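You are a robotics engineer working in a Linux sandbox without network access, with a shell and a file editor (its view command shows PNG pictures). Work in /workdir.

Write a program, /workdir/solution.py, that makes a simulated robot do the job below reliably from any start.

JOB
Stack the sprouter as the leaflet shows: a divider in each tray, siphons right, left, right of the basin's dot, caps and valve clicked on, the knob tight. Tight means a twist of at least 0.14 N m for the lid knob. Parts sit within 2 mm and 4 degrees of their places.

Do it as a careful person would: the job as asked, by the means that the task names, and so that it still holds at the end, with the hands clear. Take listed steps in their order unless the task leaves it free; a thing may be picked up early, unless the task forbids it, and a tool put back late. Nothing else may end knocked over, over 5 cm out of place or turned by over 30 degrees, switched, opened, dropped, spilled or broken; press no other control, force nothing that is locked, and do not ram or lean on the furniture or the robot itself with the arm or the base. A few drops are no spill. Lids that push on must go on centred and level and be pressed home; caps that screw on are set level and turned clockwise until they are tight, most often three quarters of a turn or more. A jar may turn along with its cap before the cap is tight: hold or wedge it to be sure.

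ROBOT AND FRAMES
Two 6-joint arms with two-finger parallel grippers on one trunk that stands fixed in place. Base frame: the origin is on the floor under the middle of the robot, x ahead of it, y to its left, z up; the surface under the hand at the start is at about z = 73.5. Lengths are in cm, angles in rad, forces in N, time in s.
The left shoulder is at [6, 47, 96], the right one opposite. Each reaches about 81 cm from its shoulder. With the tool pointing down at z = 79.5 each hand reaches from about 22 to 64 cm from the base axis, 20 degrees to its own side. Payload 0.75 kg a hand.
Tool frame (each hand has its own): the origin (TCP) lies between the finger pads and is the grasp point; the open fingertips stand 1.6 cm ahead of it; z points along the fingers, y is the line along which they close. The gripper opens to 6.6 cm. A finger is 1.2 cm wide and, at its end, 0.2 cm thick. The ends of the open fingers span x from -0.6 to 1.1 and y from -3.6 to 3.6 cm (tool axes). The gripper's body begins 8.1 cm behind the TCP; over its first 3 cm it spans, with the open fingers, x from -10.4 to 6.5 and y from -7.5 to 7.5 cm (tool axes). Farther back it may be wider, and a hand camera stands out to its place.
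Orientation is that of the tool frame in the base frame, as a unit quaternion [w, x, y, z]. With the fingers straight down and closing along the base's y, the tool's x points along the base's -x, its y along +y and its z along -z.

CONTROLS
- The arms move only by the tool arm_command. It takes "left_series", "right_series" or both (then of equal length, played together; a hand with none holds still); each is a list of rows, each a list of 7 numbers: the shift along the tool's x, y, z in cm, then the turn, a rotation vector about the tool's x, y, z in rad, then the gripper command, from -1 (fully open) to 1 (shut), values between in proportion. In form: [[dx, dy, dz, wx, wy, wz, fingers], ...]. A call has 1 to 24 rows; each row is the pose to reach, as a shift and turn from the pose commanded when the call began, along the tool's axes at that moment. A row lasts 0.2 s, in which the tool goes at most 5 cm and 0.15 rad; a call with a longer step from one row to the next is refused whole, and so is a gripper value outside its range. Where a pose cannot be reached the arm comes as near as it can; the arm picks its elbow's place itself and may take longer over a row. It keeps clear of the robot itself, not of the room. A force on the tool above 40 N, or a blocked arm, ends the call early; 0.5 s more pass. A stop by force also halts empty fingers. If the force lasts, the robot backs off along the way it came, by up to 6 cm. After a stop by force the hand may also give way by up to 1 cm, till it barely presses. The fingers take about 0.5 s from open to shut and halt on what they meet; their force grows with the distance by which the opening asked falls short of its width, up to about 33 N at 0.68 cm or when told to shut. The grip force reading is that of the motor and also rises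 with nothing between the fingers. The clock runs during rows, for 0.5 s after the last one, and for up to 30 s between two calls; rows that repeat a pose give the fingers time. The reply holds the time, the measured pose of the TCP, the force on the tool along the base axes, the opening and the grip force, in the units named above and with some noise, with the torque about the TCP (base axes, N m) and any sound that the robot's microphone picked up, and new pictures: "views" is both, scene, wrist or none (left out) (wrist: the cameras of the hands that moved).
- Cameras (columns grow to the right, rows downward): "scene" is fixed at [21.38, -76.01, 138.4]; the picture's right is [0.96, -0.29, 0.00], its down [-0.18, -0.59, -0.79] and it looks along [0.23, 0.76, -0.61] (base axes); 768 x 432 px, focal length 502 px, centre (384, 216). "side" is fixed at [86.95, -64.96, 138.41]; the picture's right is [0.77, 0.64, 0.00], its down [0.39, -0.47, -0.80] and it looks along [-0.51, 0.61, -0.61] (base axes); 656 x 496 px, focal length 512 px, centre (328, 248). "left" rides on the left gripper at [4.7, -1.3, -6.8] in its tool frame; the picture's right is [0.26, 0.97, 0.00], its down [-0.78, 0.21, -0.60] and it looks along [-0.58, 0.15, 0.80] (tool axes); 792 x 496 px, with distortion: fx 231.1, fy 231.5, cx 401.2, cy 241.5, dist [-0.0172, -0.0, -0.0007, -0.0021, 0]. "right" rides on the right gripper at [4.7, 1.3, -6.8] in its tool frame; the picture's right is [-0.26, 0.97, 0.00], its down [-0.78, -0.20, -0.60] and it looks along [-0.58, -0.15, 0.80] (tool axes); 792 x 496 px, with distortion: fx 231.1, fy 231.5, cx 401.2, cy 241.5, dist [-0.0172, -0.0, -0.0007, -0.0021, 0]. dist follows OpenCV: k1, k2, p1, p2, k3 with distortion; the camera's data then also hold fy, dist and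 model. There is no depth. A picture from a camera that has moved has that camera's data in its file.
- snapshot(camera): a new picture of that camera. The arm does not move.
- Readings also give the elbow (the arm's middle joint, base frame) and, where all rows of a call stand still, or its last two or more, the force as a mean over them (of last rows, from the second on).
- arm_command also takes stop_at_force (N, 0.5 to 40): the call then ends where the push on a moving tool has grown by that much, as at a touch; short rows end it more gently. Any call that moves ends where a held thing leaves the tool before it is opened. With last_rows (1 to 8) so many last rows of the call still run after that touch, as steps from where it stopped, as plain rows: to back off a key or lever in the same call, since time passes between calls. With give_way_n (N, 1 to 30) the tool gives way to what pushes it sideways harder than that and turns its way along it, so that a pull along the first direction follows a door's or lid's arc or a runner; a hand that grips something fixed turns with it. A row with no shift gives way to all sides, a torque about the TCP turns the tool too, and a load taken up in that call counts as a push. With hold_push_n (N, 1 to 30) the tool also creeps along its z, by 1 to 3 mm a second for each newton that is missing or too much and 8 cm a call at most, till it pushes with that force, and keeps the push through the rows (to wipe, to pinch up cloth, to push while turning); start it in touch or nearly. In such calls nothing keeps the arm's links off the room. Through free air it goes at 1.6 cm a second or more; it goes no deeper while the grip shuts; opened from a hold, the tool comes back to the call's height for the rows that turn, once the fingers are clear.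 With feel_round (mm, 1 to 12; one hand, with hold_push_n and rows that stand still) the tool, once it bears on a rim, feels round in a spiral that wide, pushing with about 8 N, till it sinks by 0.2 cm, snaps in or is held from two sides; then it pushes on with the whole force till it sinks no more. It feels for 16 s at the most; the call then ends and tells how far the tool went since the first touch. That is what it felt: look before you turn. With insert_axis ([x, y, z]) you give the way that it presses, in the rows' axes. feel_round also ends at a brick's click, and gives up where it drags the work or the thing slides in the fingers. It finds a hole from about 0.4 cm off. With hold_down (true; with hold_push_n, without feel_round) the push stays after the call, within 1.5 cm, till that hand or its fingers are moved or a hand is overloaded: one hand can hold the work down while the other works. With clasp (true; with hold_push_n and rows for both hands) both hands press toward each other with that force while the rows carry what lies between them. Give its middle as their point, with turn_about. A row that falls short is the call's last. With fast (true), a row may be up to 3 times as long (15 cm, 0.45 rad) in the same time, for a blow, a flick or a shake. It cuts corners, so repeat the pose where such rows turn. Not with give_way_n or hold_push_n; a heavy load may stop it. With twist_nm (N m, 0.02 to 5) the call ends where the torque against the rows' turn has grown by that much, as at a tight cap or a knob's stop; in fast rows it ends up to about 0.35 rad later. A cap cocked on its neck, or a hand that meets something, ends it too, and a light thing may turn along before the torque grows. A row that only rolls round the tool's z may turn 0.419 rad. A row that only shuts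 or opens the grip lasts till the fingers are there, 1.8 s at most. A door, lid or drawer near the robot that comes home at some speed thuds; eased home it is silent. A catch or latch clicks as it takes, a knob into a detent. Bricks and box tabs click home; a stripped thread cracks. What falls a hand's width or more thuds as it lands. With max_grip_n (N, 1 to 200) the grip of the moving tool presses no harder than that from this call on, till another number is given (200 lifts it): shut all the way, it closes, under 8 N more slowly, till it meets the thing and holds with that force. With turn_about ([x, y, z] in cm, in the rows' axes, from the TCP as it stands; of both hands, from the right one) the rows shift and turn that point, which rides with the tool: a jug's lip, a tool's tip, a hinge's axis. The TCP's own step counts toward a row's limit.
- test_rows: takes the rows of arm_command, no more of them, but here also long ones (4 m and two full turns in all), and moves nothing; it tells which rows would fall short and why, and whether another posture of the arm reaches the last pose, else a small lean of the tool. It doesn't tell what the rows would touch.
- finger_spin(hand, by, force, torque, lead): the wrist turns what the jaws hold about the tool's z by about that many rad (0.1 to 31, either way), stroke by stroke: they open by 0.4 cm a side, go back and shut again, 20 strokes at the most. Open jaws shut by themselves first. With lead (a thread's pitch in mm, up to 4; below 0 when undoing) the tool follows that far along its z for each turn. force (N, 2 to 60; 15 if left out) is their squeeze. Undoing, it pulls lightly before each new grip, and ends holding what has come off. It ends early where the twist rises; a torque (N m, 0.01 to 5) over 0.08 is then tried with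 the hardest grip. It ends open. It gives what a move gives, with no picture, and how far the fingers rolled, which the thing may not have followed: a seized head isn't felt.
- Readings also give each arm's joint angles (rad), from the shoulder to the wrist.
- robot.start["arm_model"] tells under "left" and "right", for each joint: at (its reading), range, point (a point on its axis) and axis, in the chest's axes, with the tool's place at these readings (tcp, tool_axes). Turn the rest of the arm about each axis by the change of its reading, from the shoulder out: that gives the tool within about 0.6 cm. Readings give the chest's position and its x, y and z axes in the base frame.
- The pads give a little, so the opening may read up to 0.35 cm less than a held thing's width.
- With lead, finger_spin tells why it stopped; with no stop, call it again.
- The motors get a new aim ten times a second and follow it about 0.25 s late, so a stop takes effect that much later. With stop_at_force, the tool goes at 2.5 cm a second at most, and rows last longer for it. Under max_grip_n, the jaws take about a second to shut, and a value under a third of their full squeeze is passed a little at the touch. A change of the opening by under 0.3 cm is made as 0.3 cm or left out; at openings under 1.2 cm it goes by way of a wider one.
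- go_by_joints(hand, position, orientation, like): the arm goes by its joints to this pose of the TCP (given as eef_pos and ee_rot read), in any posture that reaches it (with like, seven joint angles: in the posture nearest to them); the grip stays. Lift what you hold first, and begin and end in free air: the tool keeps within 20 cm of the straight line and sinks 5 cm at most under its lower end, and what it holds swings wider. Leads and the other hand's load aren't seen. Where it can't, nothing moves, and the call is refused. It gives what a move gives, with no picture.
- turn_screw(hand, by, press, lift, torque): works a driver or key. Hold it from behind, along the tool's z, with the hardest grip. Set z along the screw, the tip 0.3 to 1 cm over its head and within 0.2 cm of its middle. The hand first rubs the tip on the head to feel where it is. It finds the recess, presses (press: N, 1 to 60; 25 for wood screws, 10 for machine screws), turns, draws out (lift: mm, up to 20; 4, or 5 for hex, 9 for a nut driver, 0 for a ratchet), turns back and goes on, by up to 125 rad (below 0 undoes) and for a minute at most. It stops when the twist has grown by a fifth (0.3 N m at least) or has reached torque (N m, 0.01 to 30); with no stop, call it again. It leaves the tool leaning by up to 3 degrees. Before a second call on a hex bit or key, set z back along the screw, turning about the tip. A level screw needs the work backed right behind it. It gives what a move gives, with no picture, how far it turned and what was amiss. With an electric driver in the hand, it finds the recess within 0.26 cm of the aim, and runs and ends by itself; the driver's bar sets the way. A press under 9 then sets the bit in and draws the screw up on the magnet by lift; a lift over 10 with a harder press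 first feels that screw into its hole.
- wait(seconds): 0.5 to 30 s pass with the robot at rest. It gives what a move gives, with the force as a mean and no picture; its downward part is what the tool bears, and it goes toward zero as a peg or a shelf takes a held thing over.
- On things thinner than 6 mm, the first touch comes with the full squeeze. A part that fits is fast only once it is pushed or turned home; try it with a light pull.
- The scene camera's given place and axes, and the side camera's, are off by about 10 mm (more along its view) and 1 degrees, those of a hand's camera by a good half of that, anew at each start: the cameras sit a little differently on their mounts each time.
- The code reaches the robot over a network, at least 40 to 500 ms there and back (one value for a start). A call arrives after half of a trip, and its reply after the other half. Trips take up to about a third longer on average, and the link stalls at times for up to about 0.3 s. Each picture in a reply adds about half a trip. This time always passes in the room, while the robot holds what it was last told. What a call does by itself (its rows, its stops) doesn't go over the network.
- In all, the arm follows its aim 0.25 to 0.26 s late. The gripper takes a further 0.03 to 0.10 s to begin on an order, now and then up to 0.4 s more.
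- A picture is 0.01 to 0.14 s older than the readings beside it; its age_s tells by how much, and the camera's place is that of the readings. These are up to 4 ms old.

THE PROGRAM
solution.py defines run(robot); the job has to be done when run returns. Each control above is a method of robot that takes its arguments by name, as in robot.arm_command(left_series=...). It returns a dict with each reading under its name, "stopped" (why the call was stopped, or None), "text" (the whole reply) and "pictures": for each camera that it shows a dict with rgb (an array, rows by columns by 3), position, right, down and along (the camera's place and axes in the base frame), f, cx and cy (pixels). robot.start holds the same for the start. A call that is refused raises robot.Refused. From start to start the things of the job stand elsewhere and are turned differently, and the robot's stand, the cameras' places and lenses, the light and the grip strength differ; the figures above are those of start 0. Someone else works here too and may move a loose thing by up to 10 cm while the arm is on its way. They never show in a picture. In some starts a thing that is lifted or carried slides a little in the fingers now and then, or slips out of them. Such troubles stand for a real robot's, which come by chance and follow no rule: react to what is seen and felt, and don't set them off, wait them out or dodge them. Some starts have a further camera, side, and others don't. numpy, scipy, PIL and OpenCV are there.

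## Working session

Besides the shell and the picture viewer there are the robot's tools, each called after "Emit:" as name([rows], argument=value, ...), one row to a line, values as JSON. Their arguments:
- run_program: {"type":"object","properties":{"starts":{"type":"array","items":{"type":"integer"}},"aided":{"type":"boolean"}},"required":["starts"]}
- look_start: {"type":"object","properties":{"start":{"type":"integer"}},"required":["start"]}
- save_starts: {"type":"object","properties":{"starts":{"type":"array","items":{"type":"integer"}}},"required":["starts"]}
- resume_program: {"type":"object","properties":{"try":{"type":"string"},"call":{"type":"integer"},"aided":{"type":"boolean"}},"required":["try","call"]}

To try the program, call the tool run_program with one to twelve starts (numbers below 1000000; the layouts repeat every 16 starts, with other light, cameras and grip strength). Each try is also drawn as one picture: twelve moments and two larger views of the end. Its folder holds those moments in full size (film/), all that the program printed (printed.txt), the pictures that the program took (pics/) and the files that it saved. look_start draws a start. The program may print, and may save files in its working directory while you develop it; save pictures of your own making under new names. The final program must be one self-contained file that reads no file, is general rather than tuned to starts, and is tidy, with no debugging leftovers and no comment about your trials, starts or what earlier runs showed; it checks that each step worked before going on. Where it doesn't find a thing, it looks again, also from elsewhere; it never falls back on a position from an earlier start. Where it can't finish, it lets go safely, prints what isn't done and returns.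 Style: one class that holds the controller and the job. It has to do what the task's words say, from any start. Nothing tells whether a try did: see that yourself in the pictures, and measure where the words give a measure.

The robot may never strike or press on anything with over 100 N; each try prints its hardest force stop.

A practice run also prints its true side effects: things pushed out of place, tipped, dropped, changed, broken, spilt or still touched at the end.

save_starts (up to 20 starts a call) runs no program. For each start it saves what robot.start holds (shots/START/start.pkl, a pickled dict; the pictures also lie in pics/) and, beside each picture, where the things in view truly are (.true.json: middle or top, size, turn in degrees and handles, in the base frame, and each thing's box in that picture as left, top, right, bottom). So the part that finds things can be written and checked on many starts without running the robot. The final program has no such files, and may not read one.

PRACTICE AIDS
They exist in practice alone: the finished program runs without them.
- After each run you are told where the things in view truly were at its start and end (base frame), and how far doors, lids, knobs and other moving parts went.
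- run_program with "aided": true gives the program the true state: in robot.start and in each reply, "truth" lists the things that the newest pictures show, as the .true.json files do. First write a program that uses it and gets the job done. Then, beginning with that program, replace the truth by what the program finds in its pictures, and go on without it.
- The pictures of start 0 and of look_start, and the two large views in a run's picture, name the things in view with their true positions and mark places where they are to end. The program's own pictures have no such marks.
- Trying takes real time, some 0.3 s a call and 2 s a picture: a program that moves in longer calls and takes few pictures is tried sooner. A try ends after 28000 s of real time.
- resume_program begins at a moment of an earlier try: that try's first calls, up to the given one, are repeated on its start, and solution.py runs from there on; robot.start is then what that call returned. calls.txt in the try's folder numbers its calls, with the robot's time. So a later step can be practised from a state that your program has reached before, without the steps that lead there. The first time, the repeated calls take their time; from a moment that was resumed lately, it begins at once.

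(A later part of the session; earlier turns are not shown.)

View /tmp/m218.png

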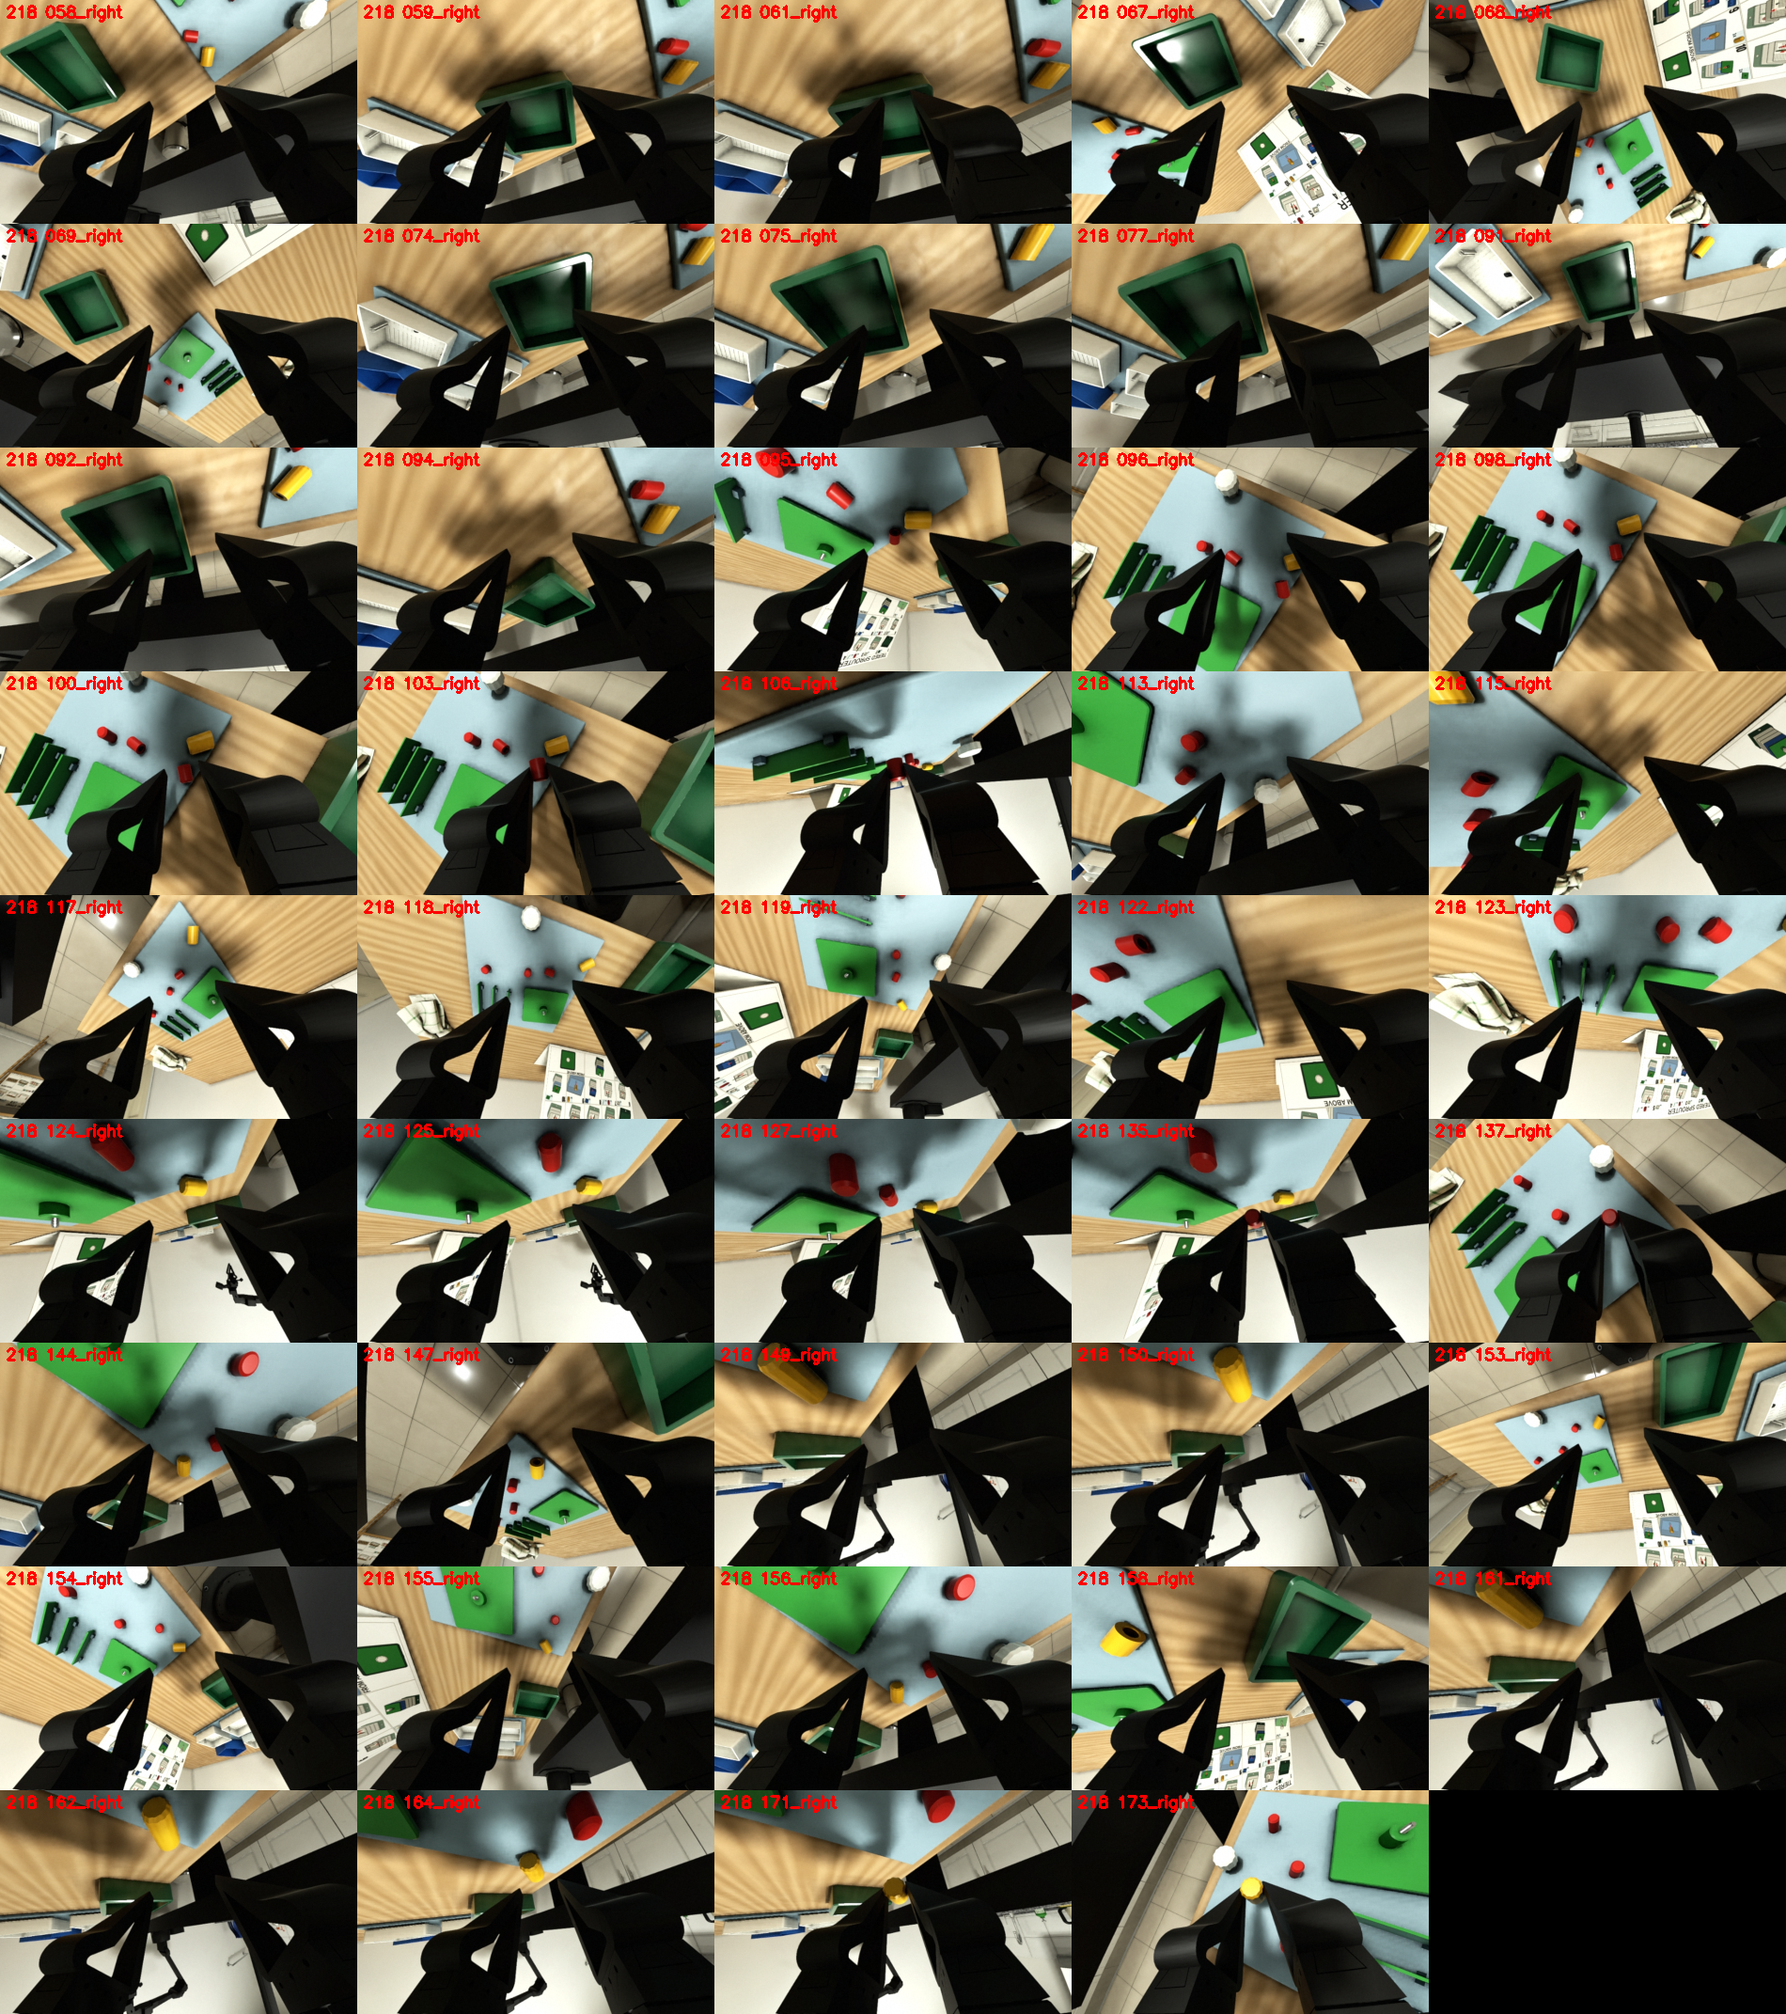

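View /tmp/m216.png

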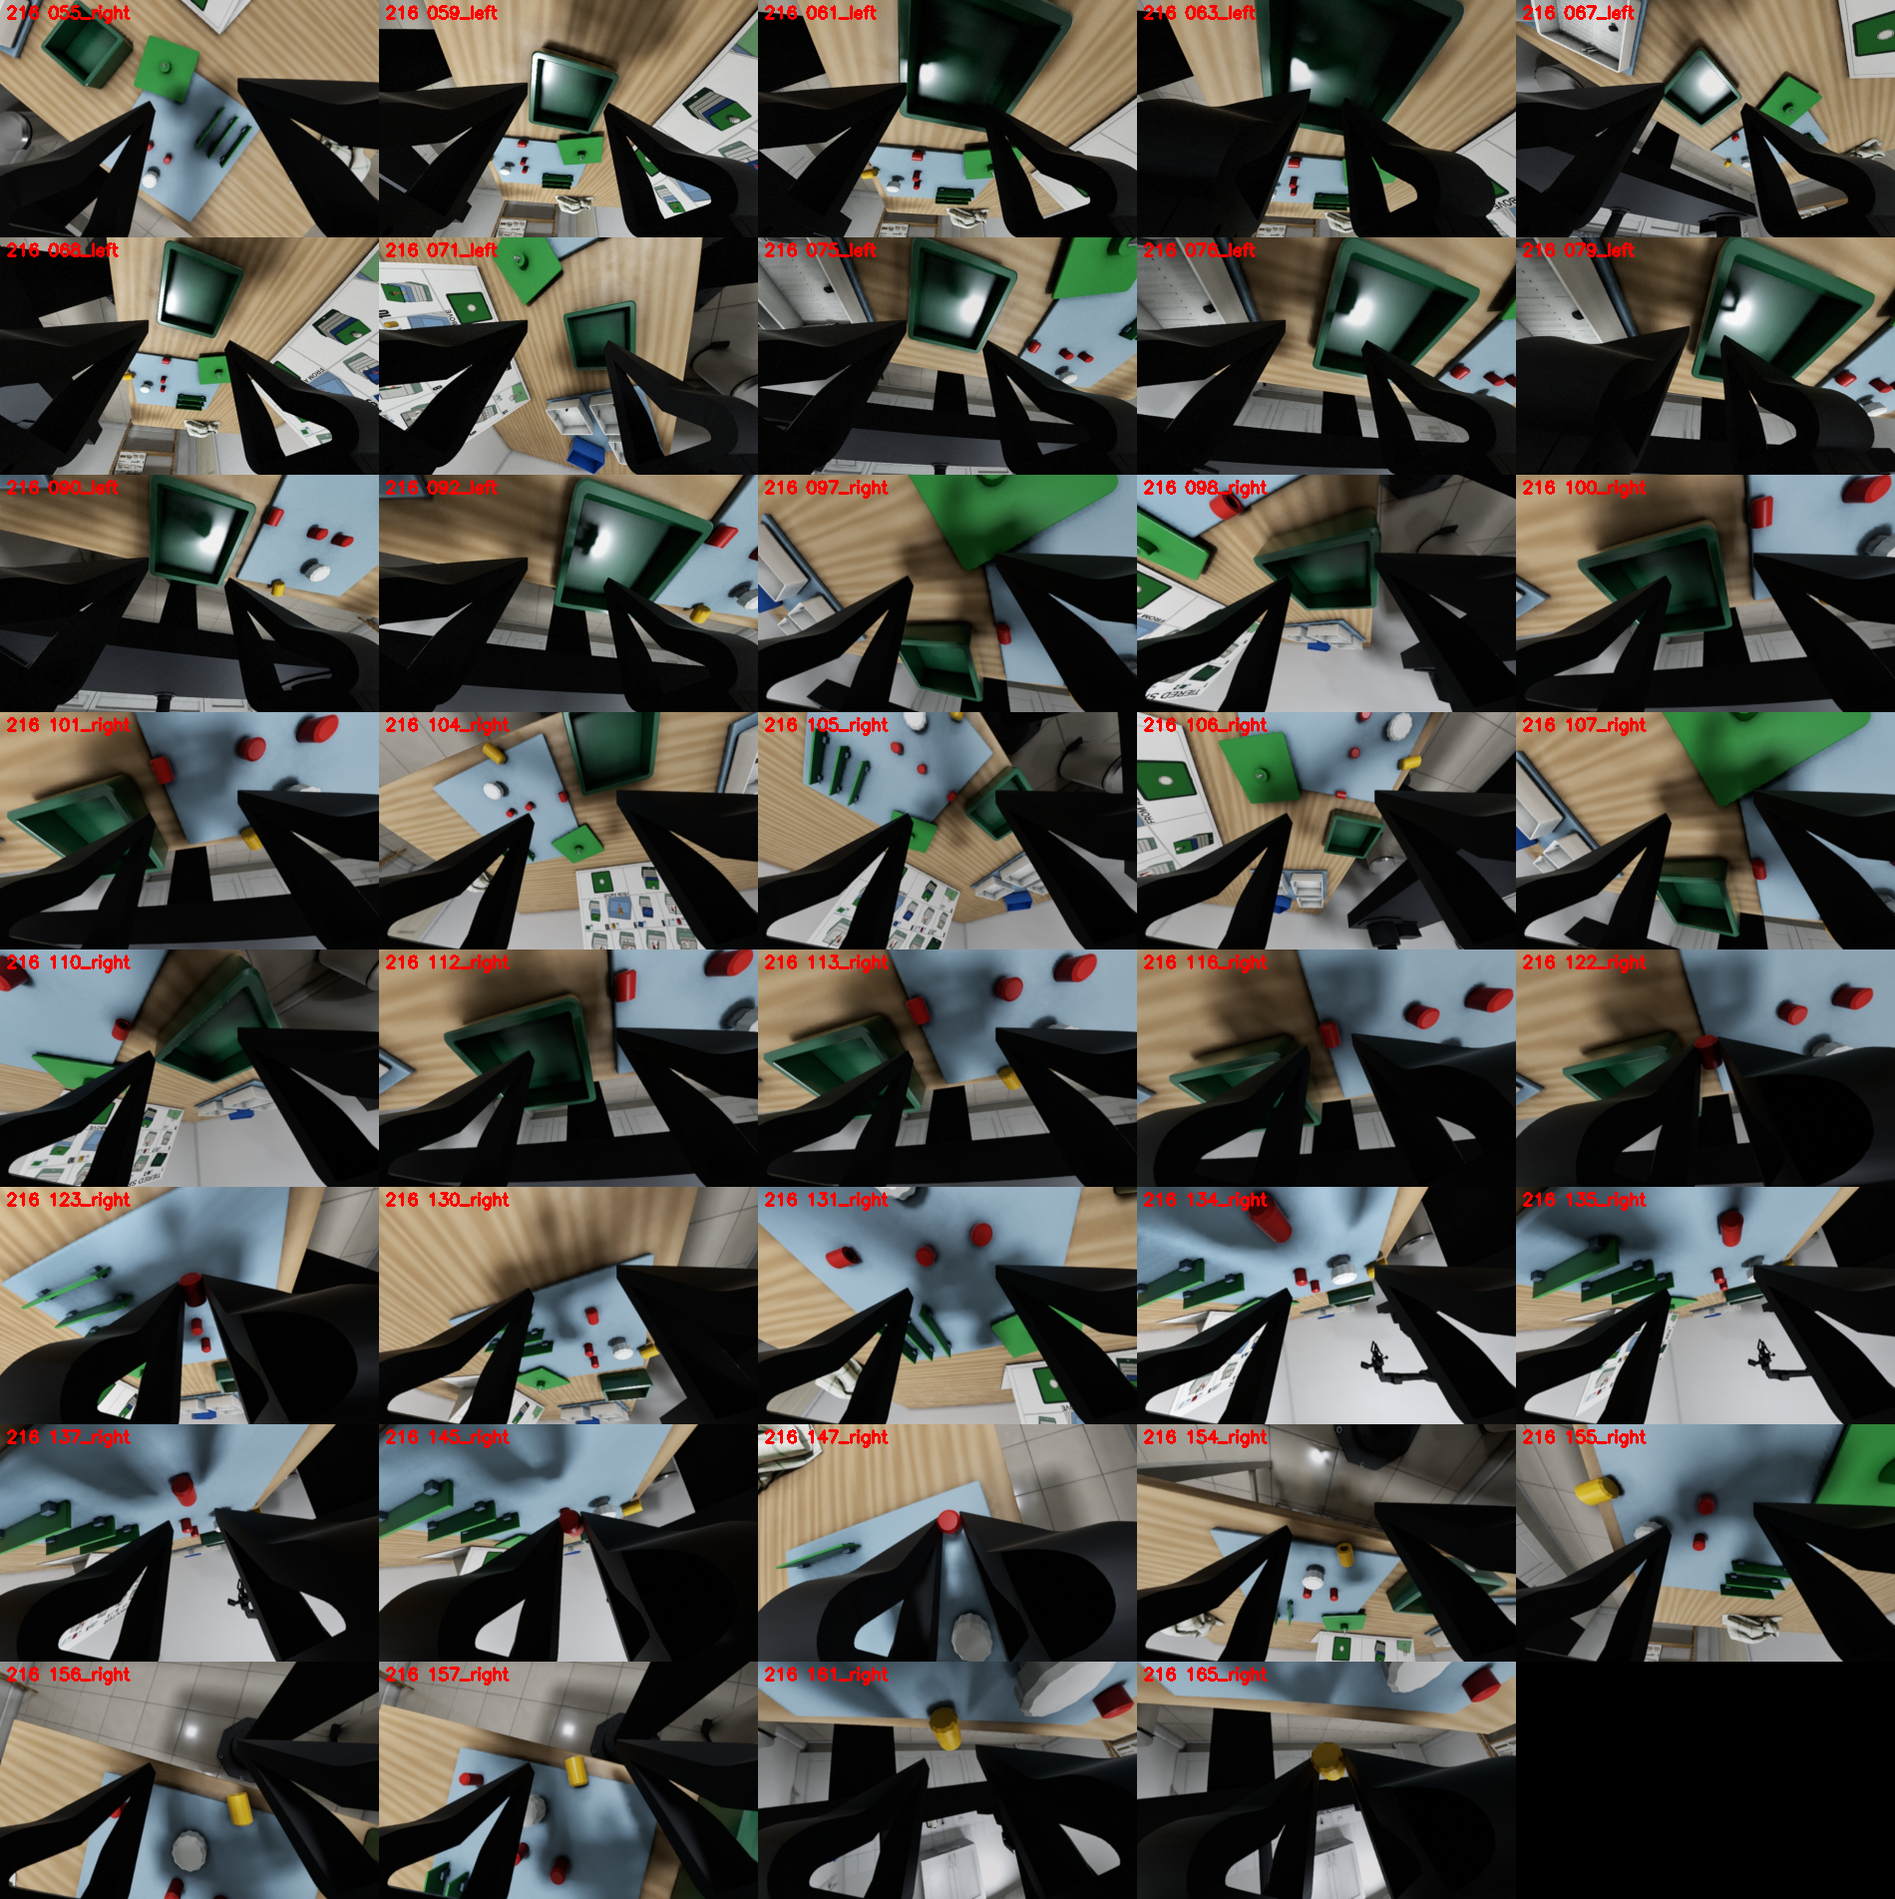

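View /tmp/m221.png

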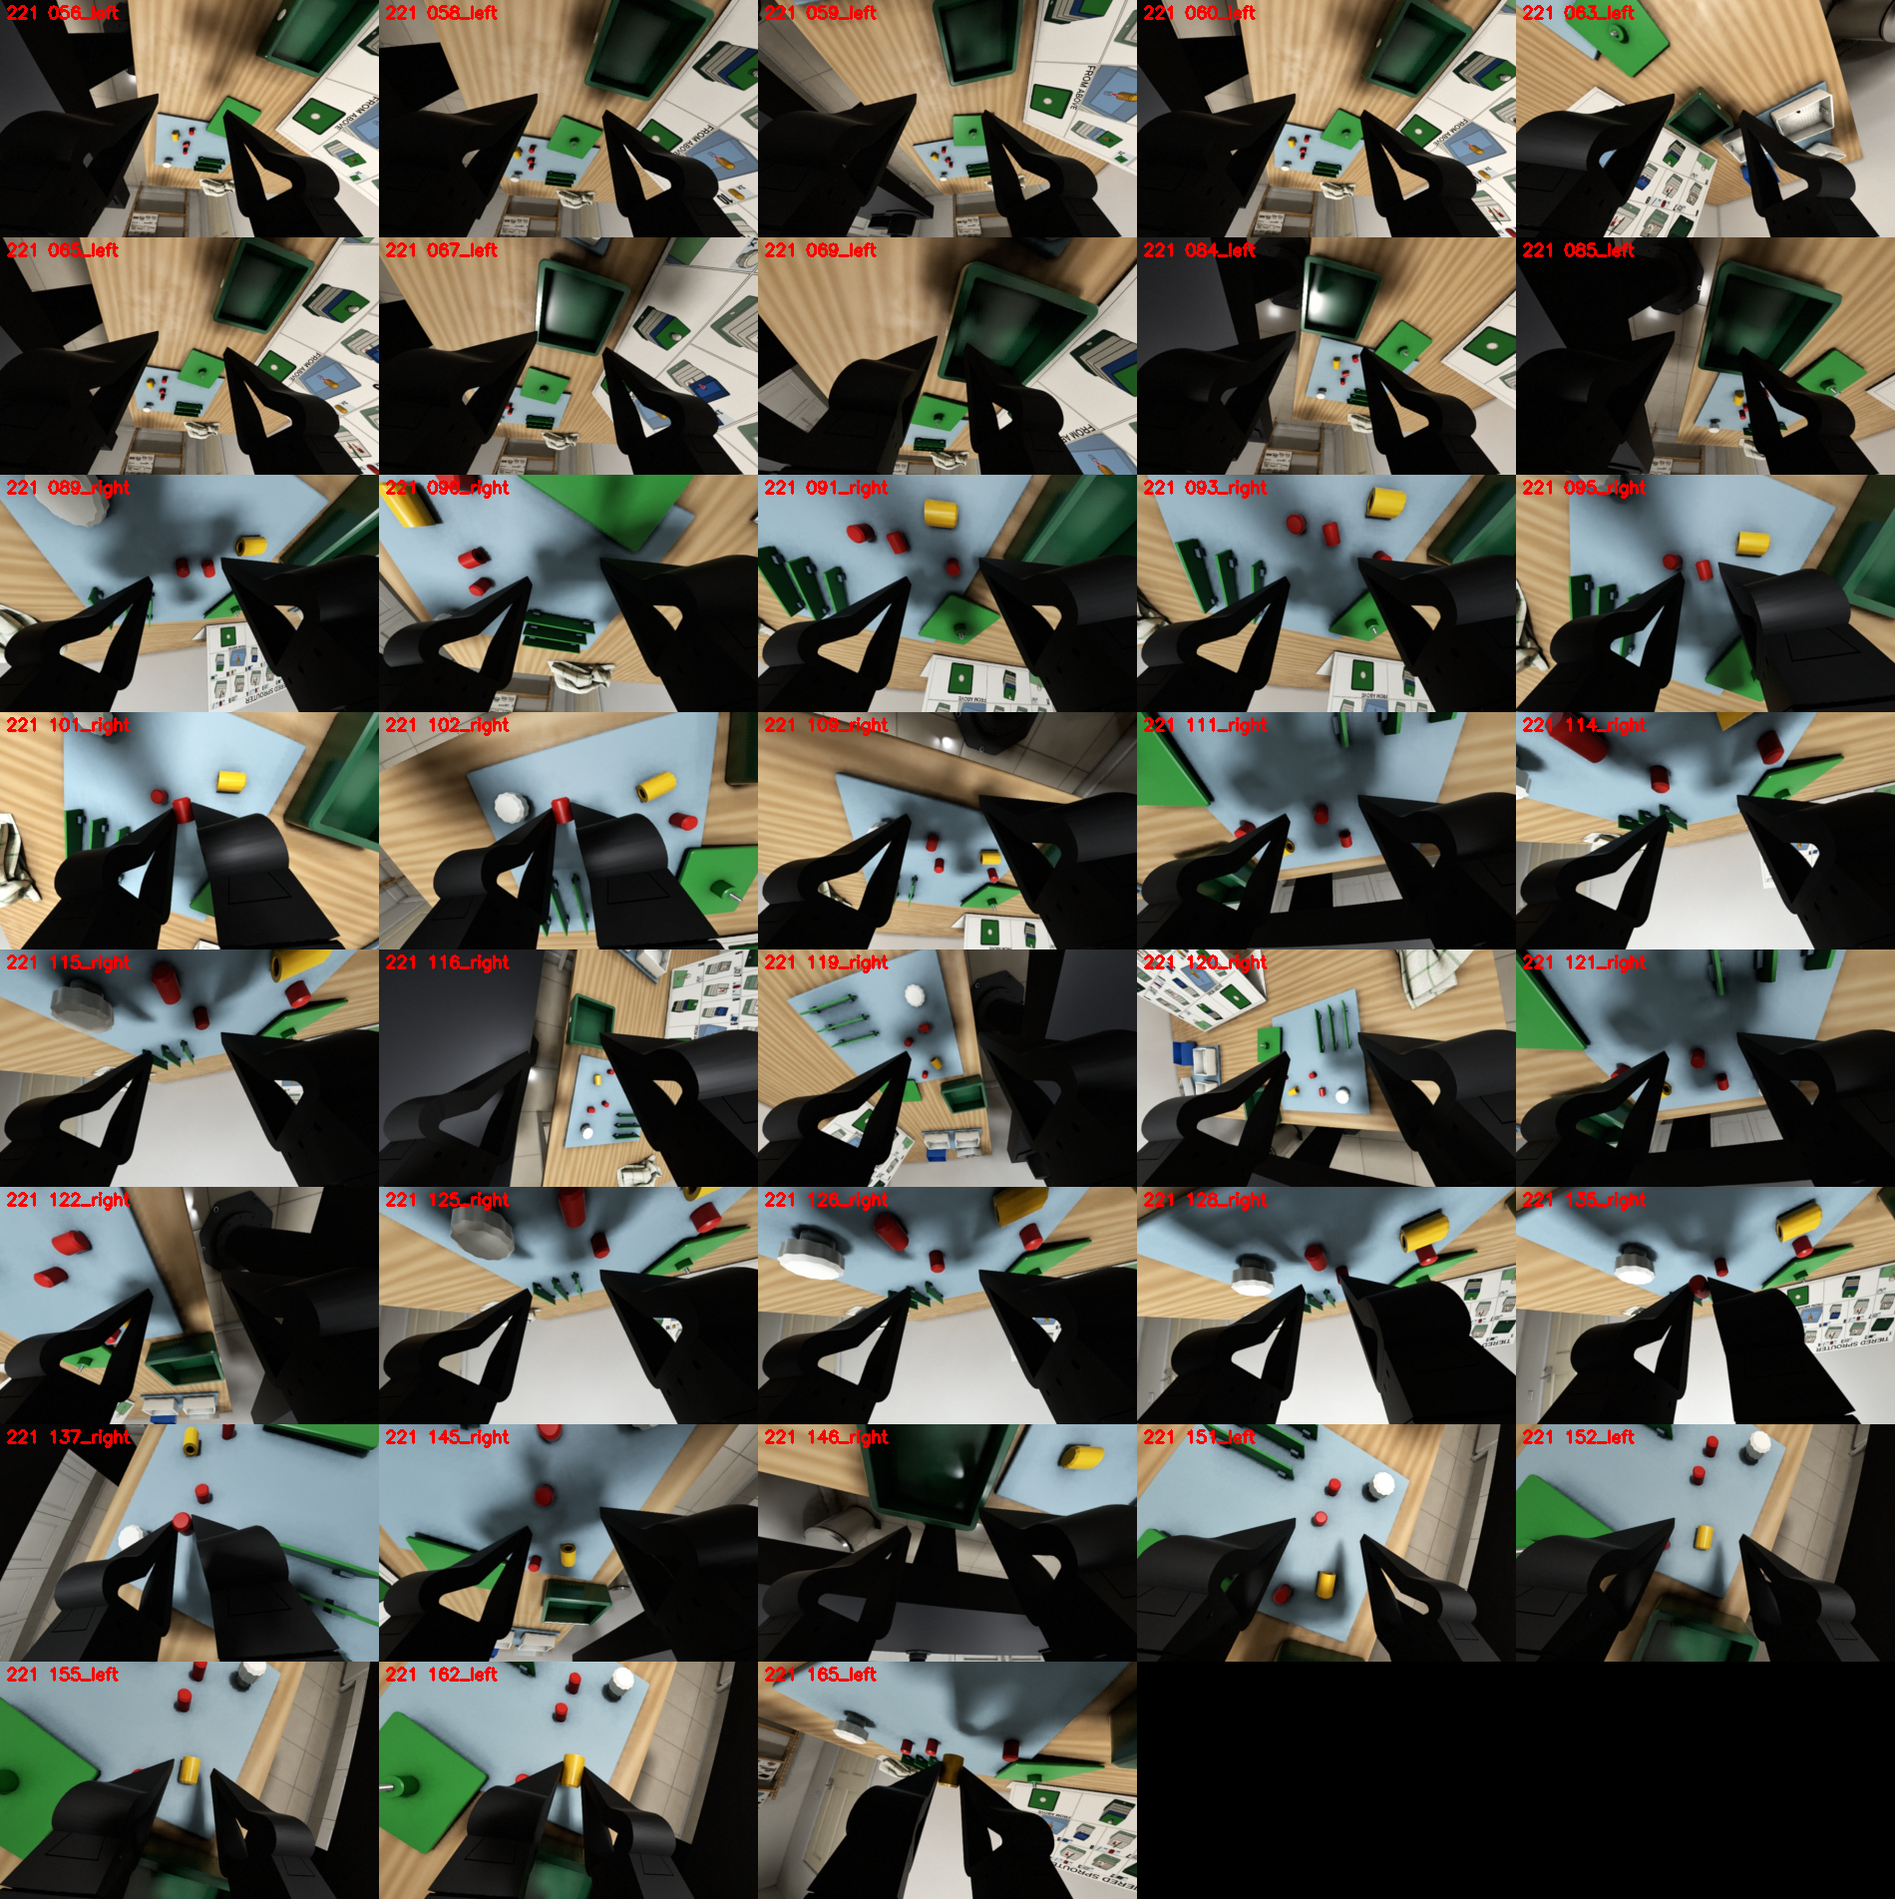

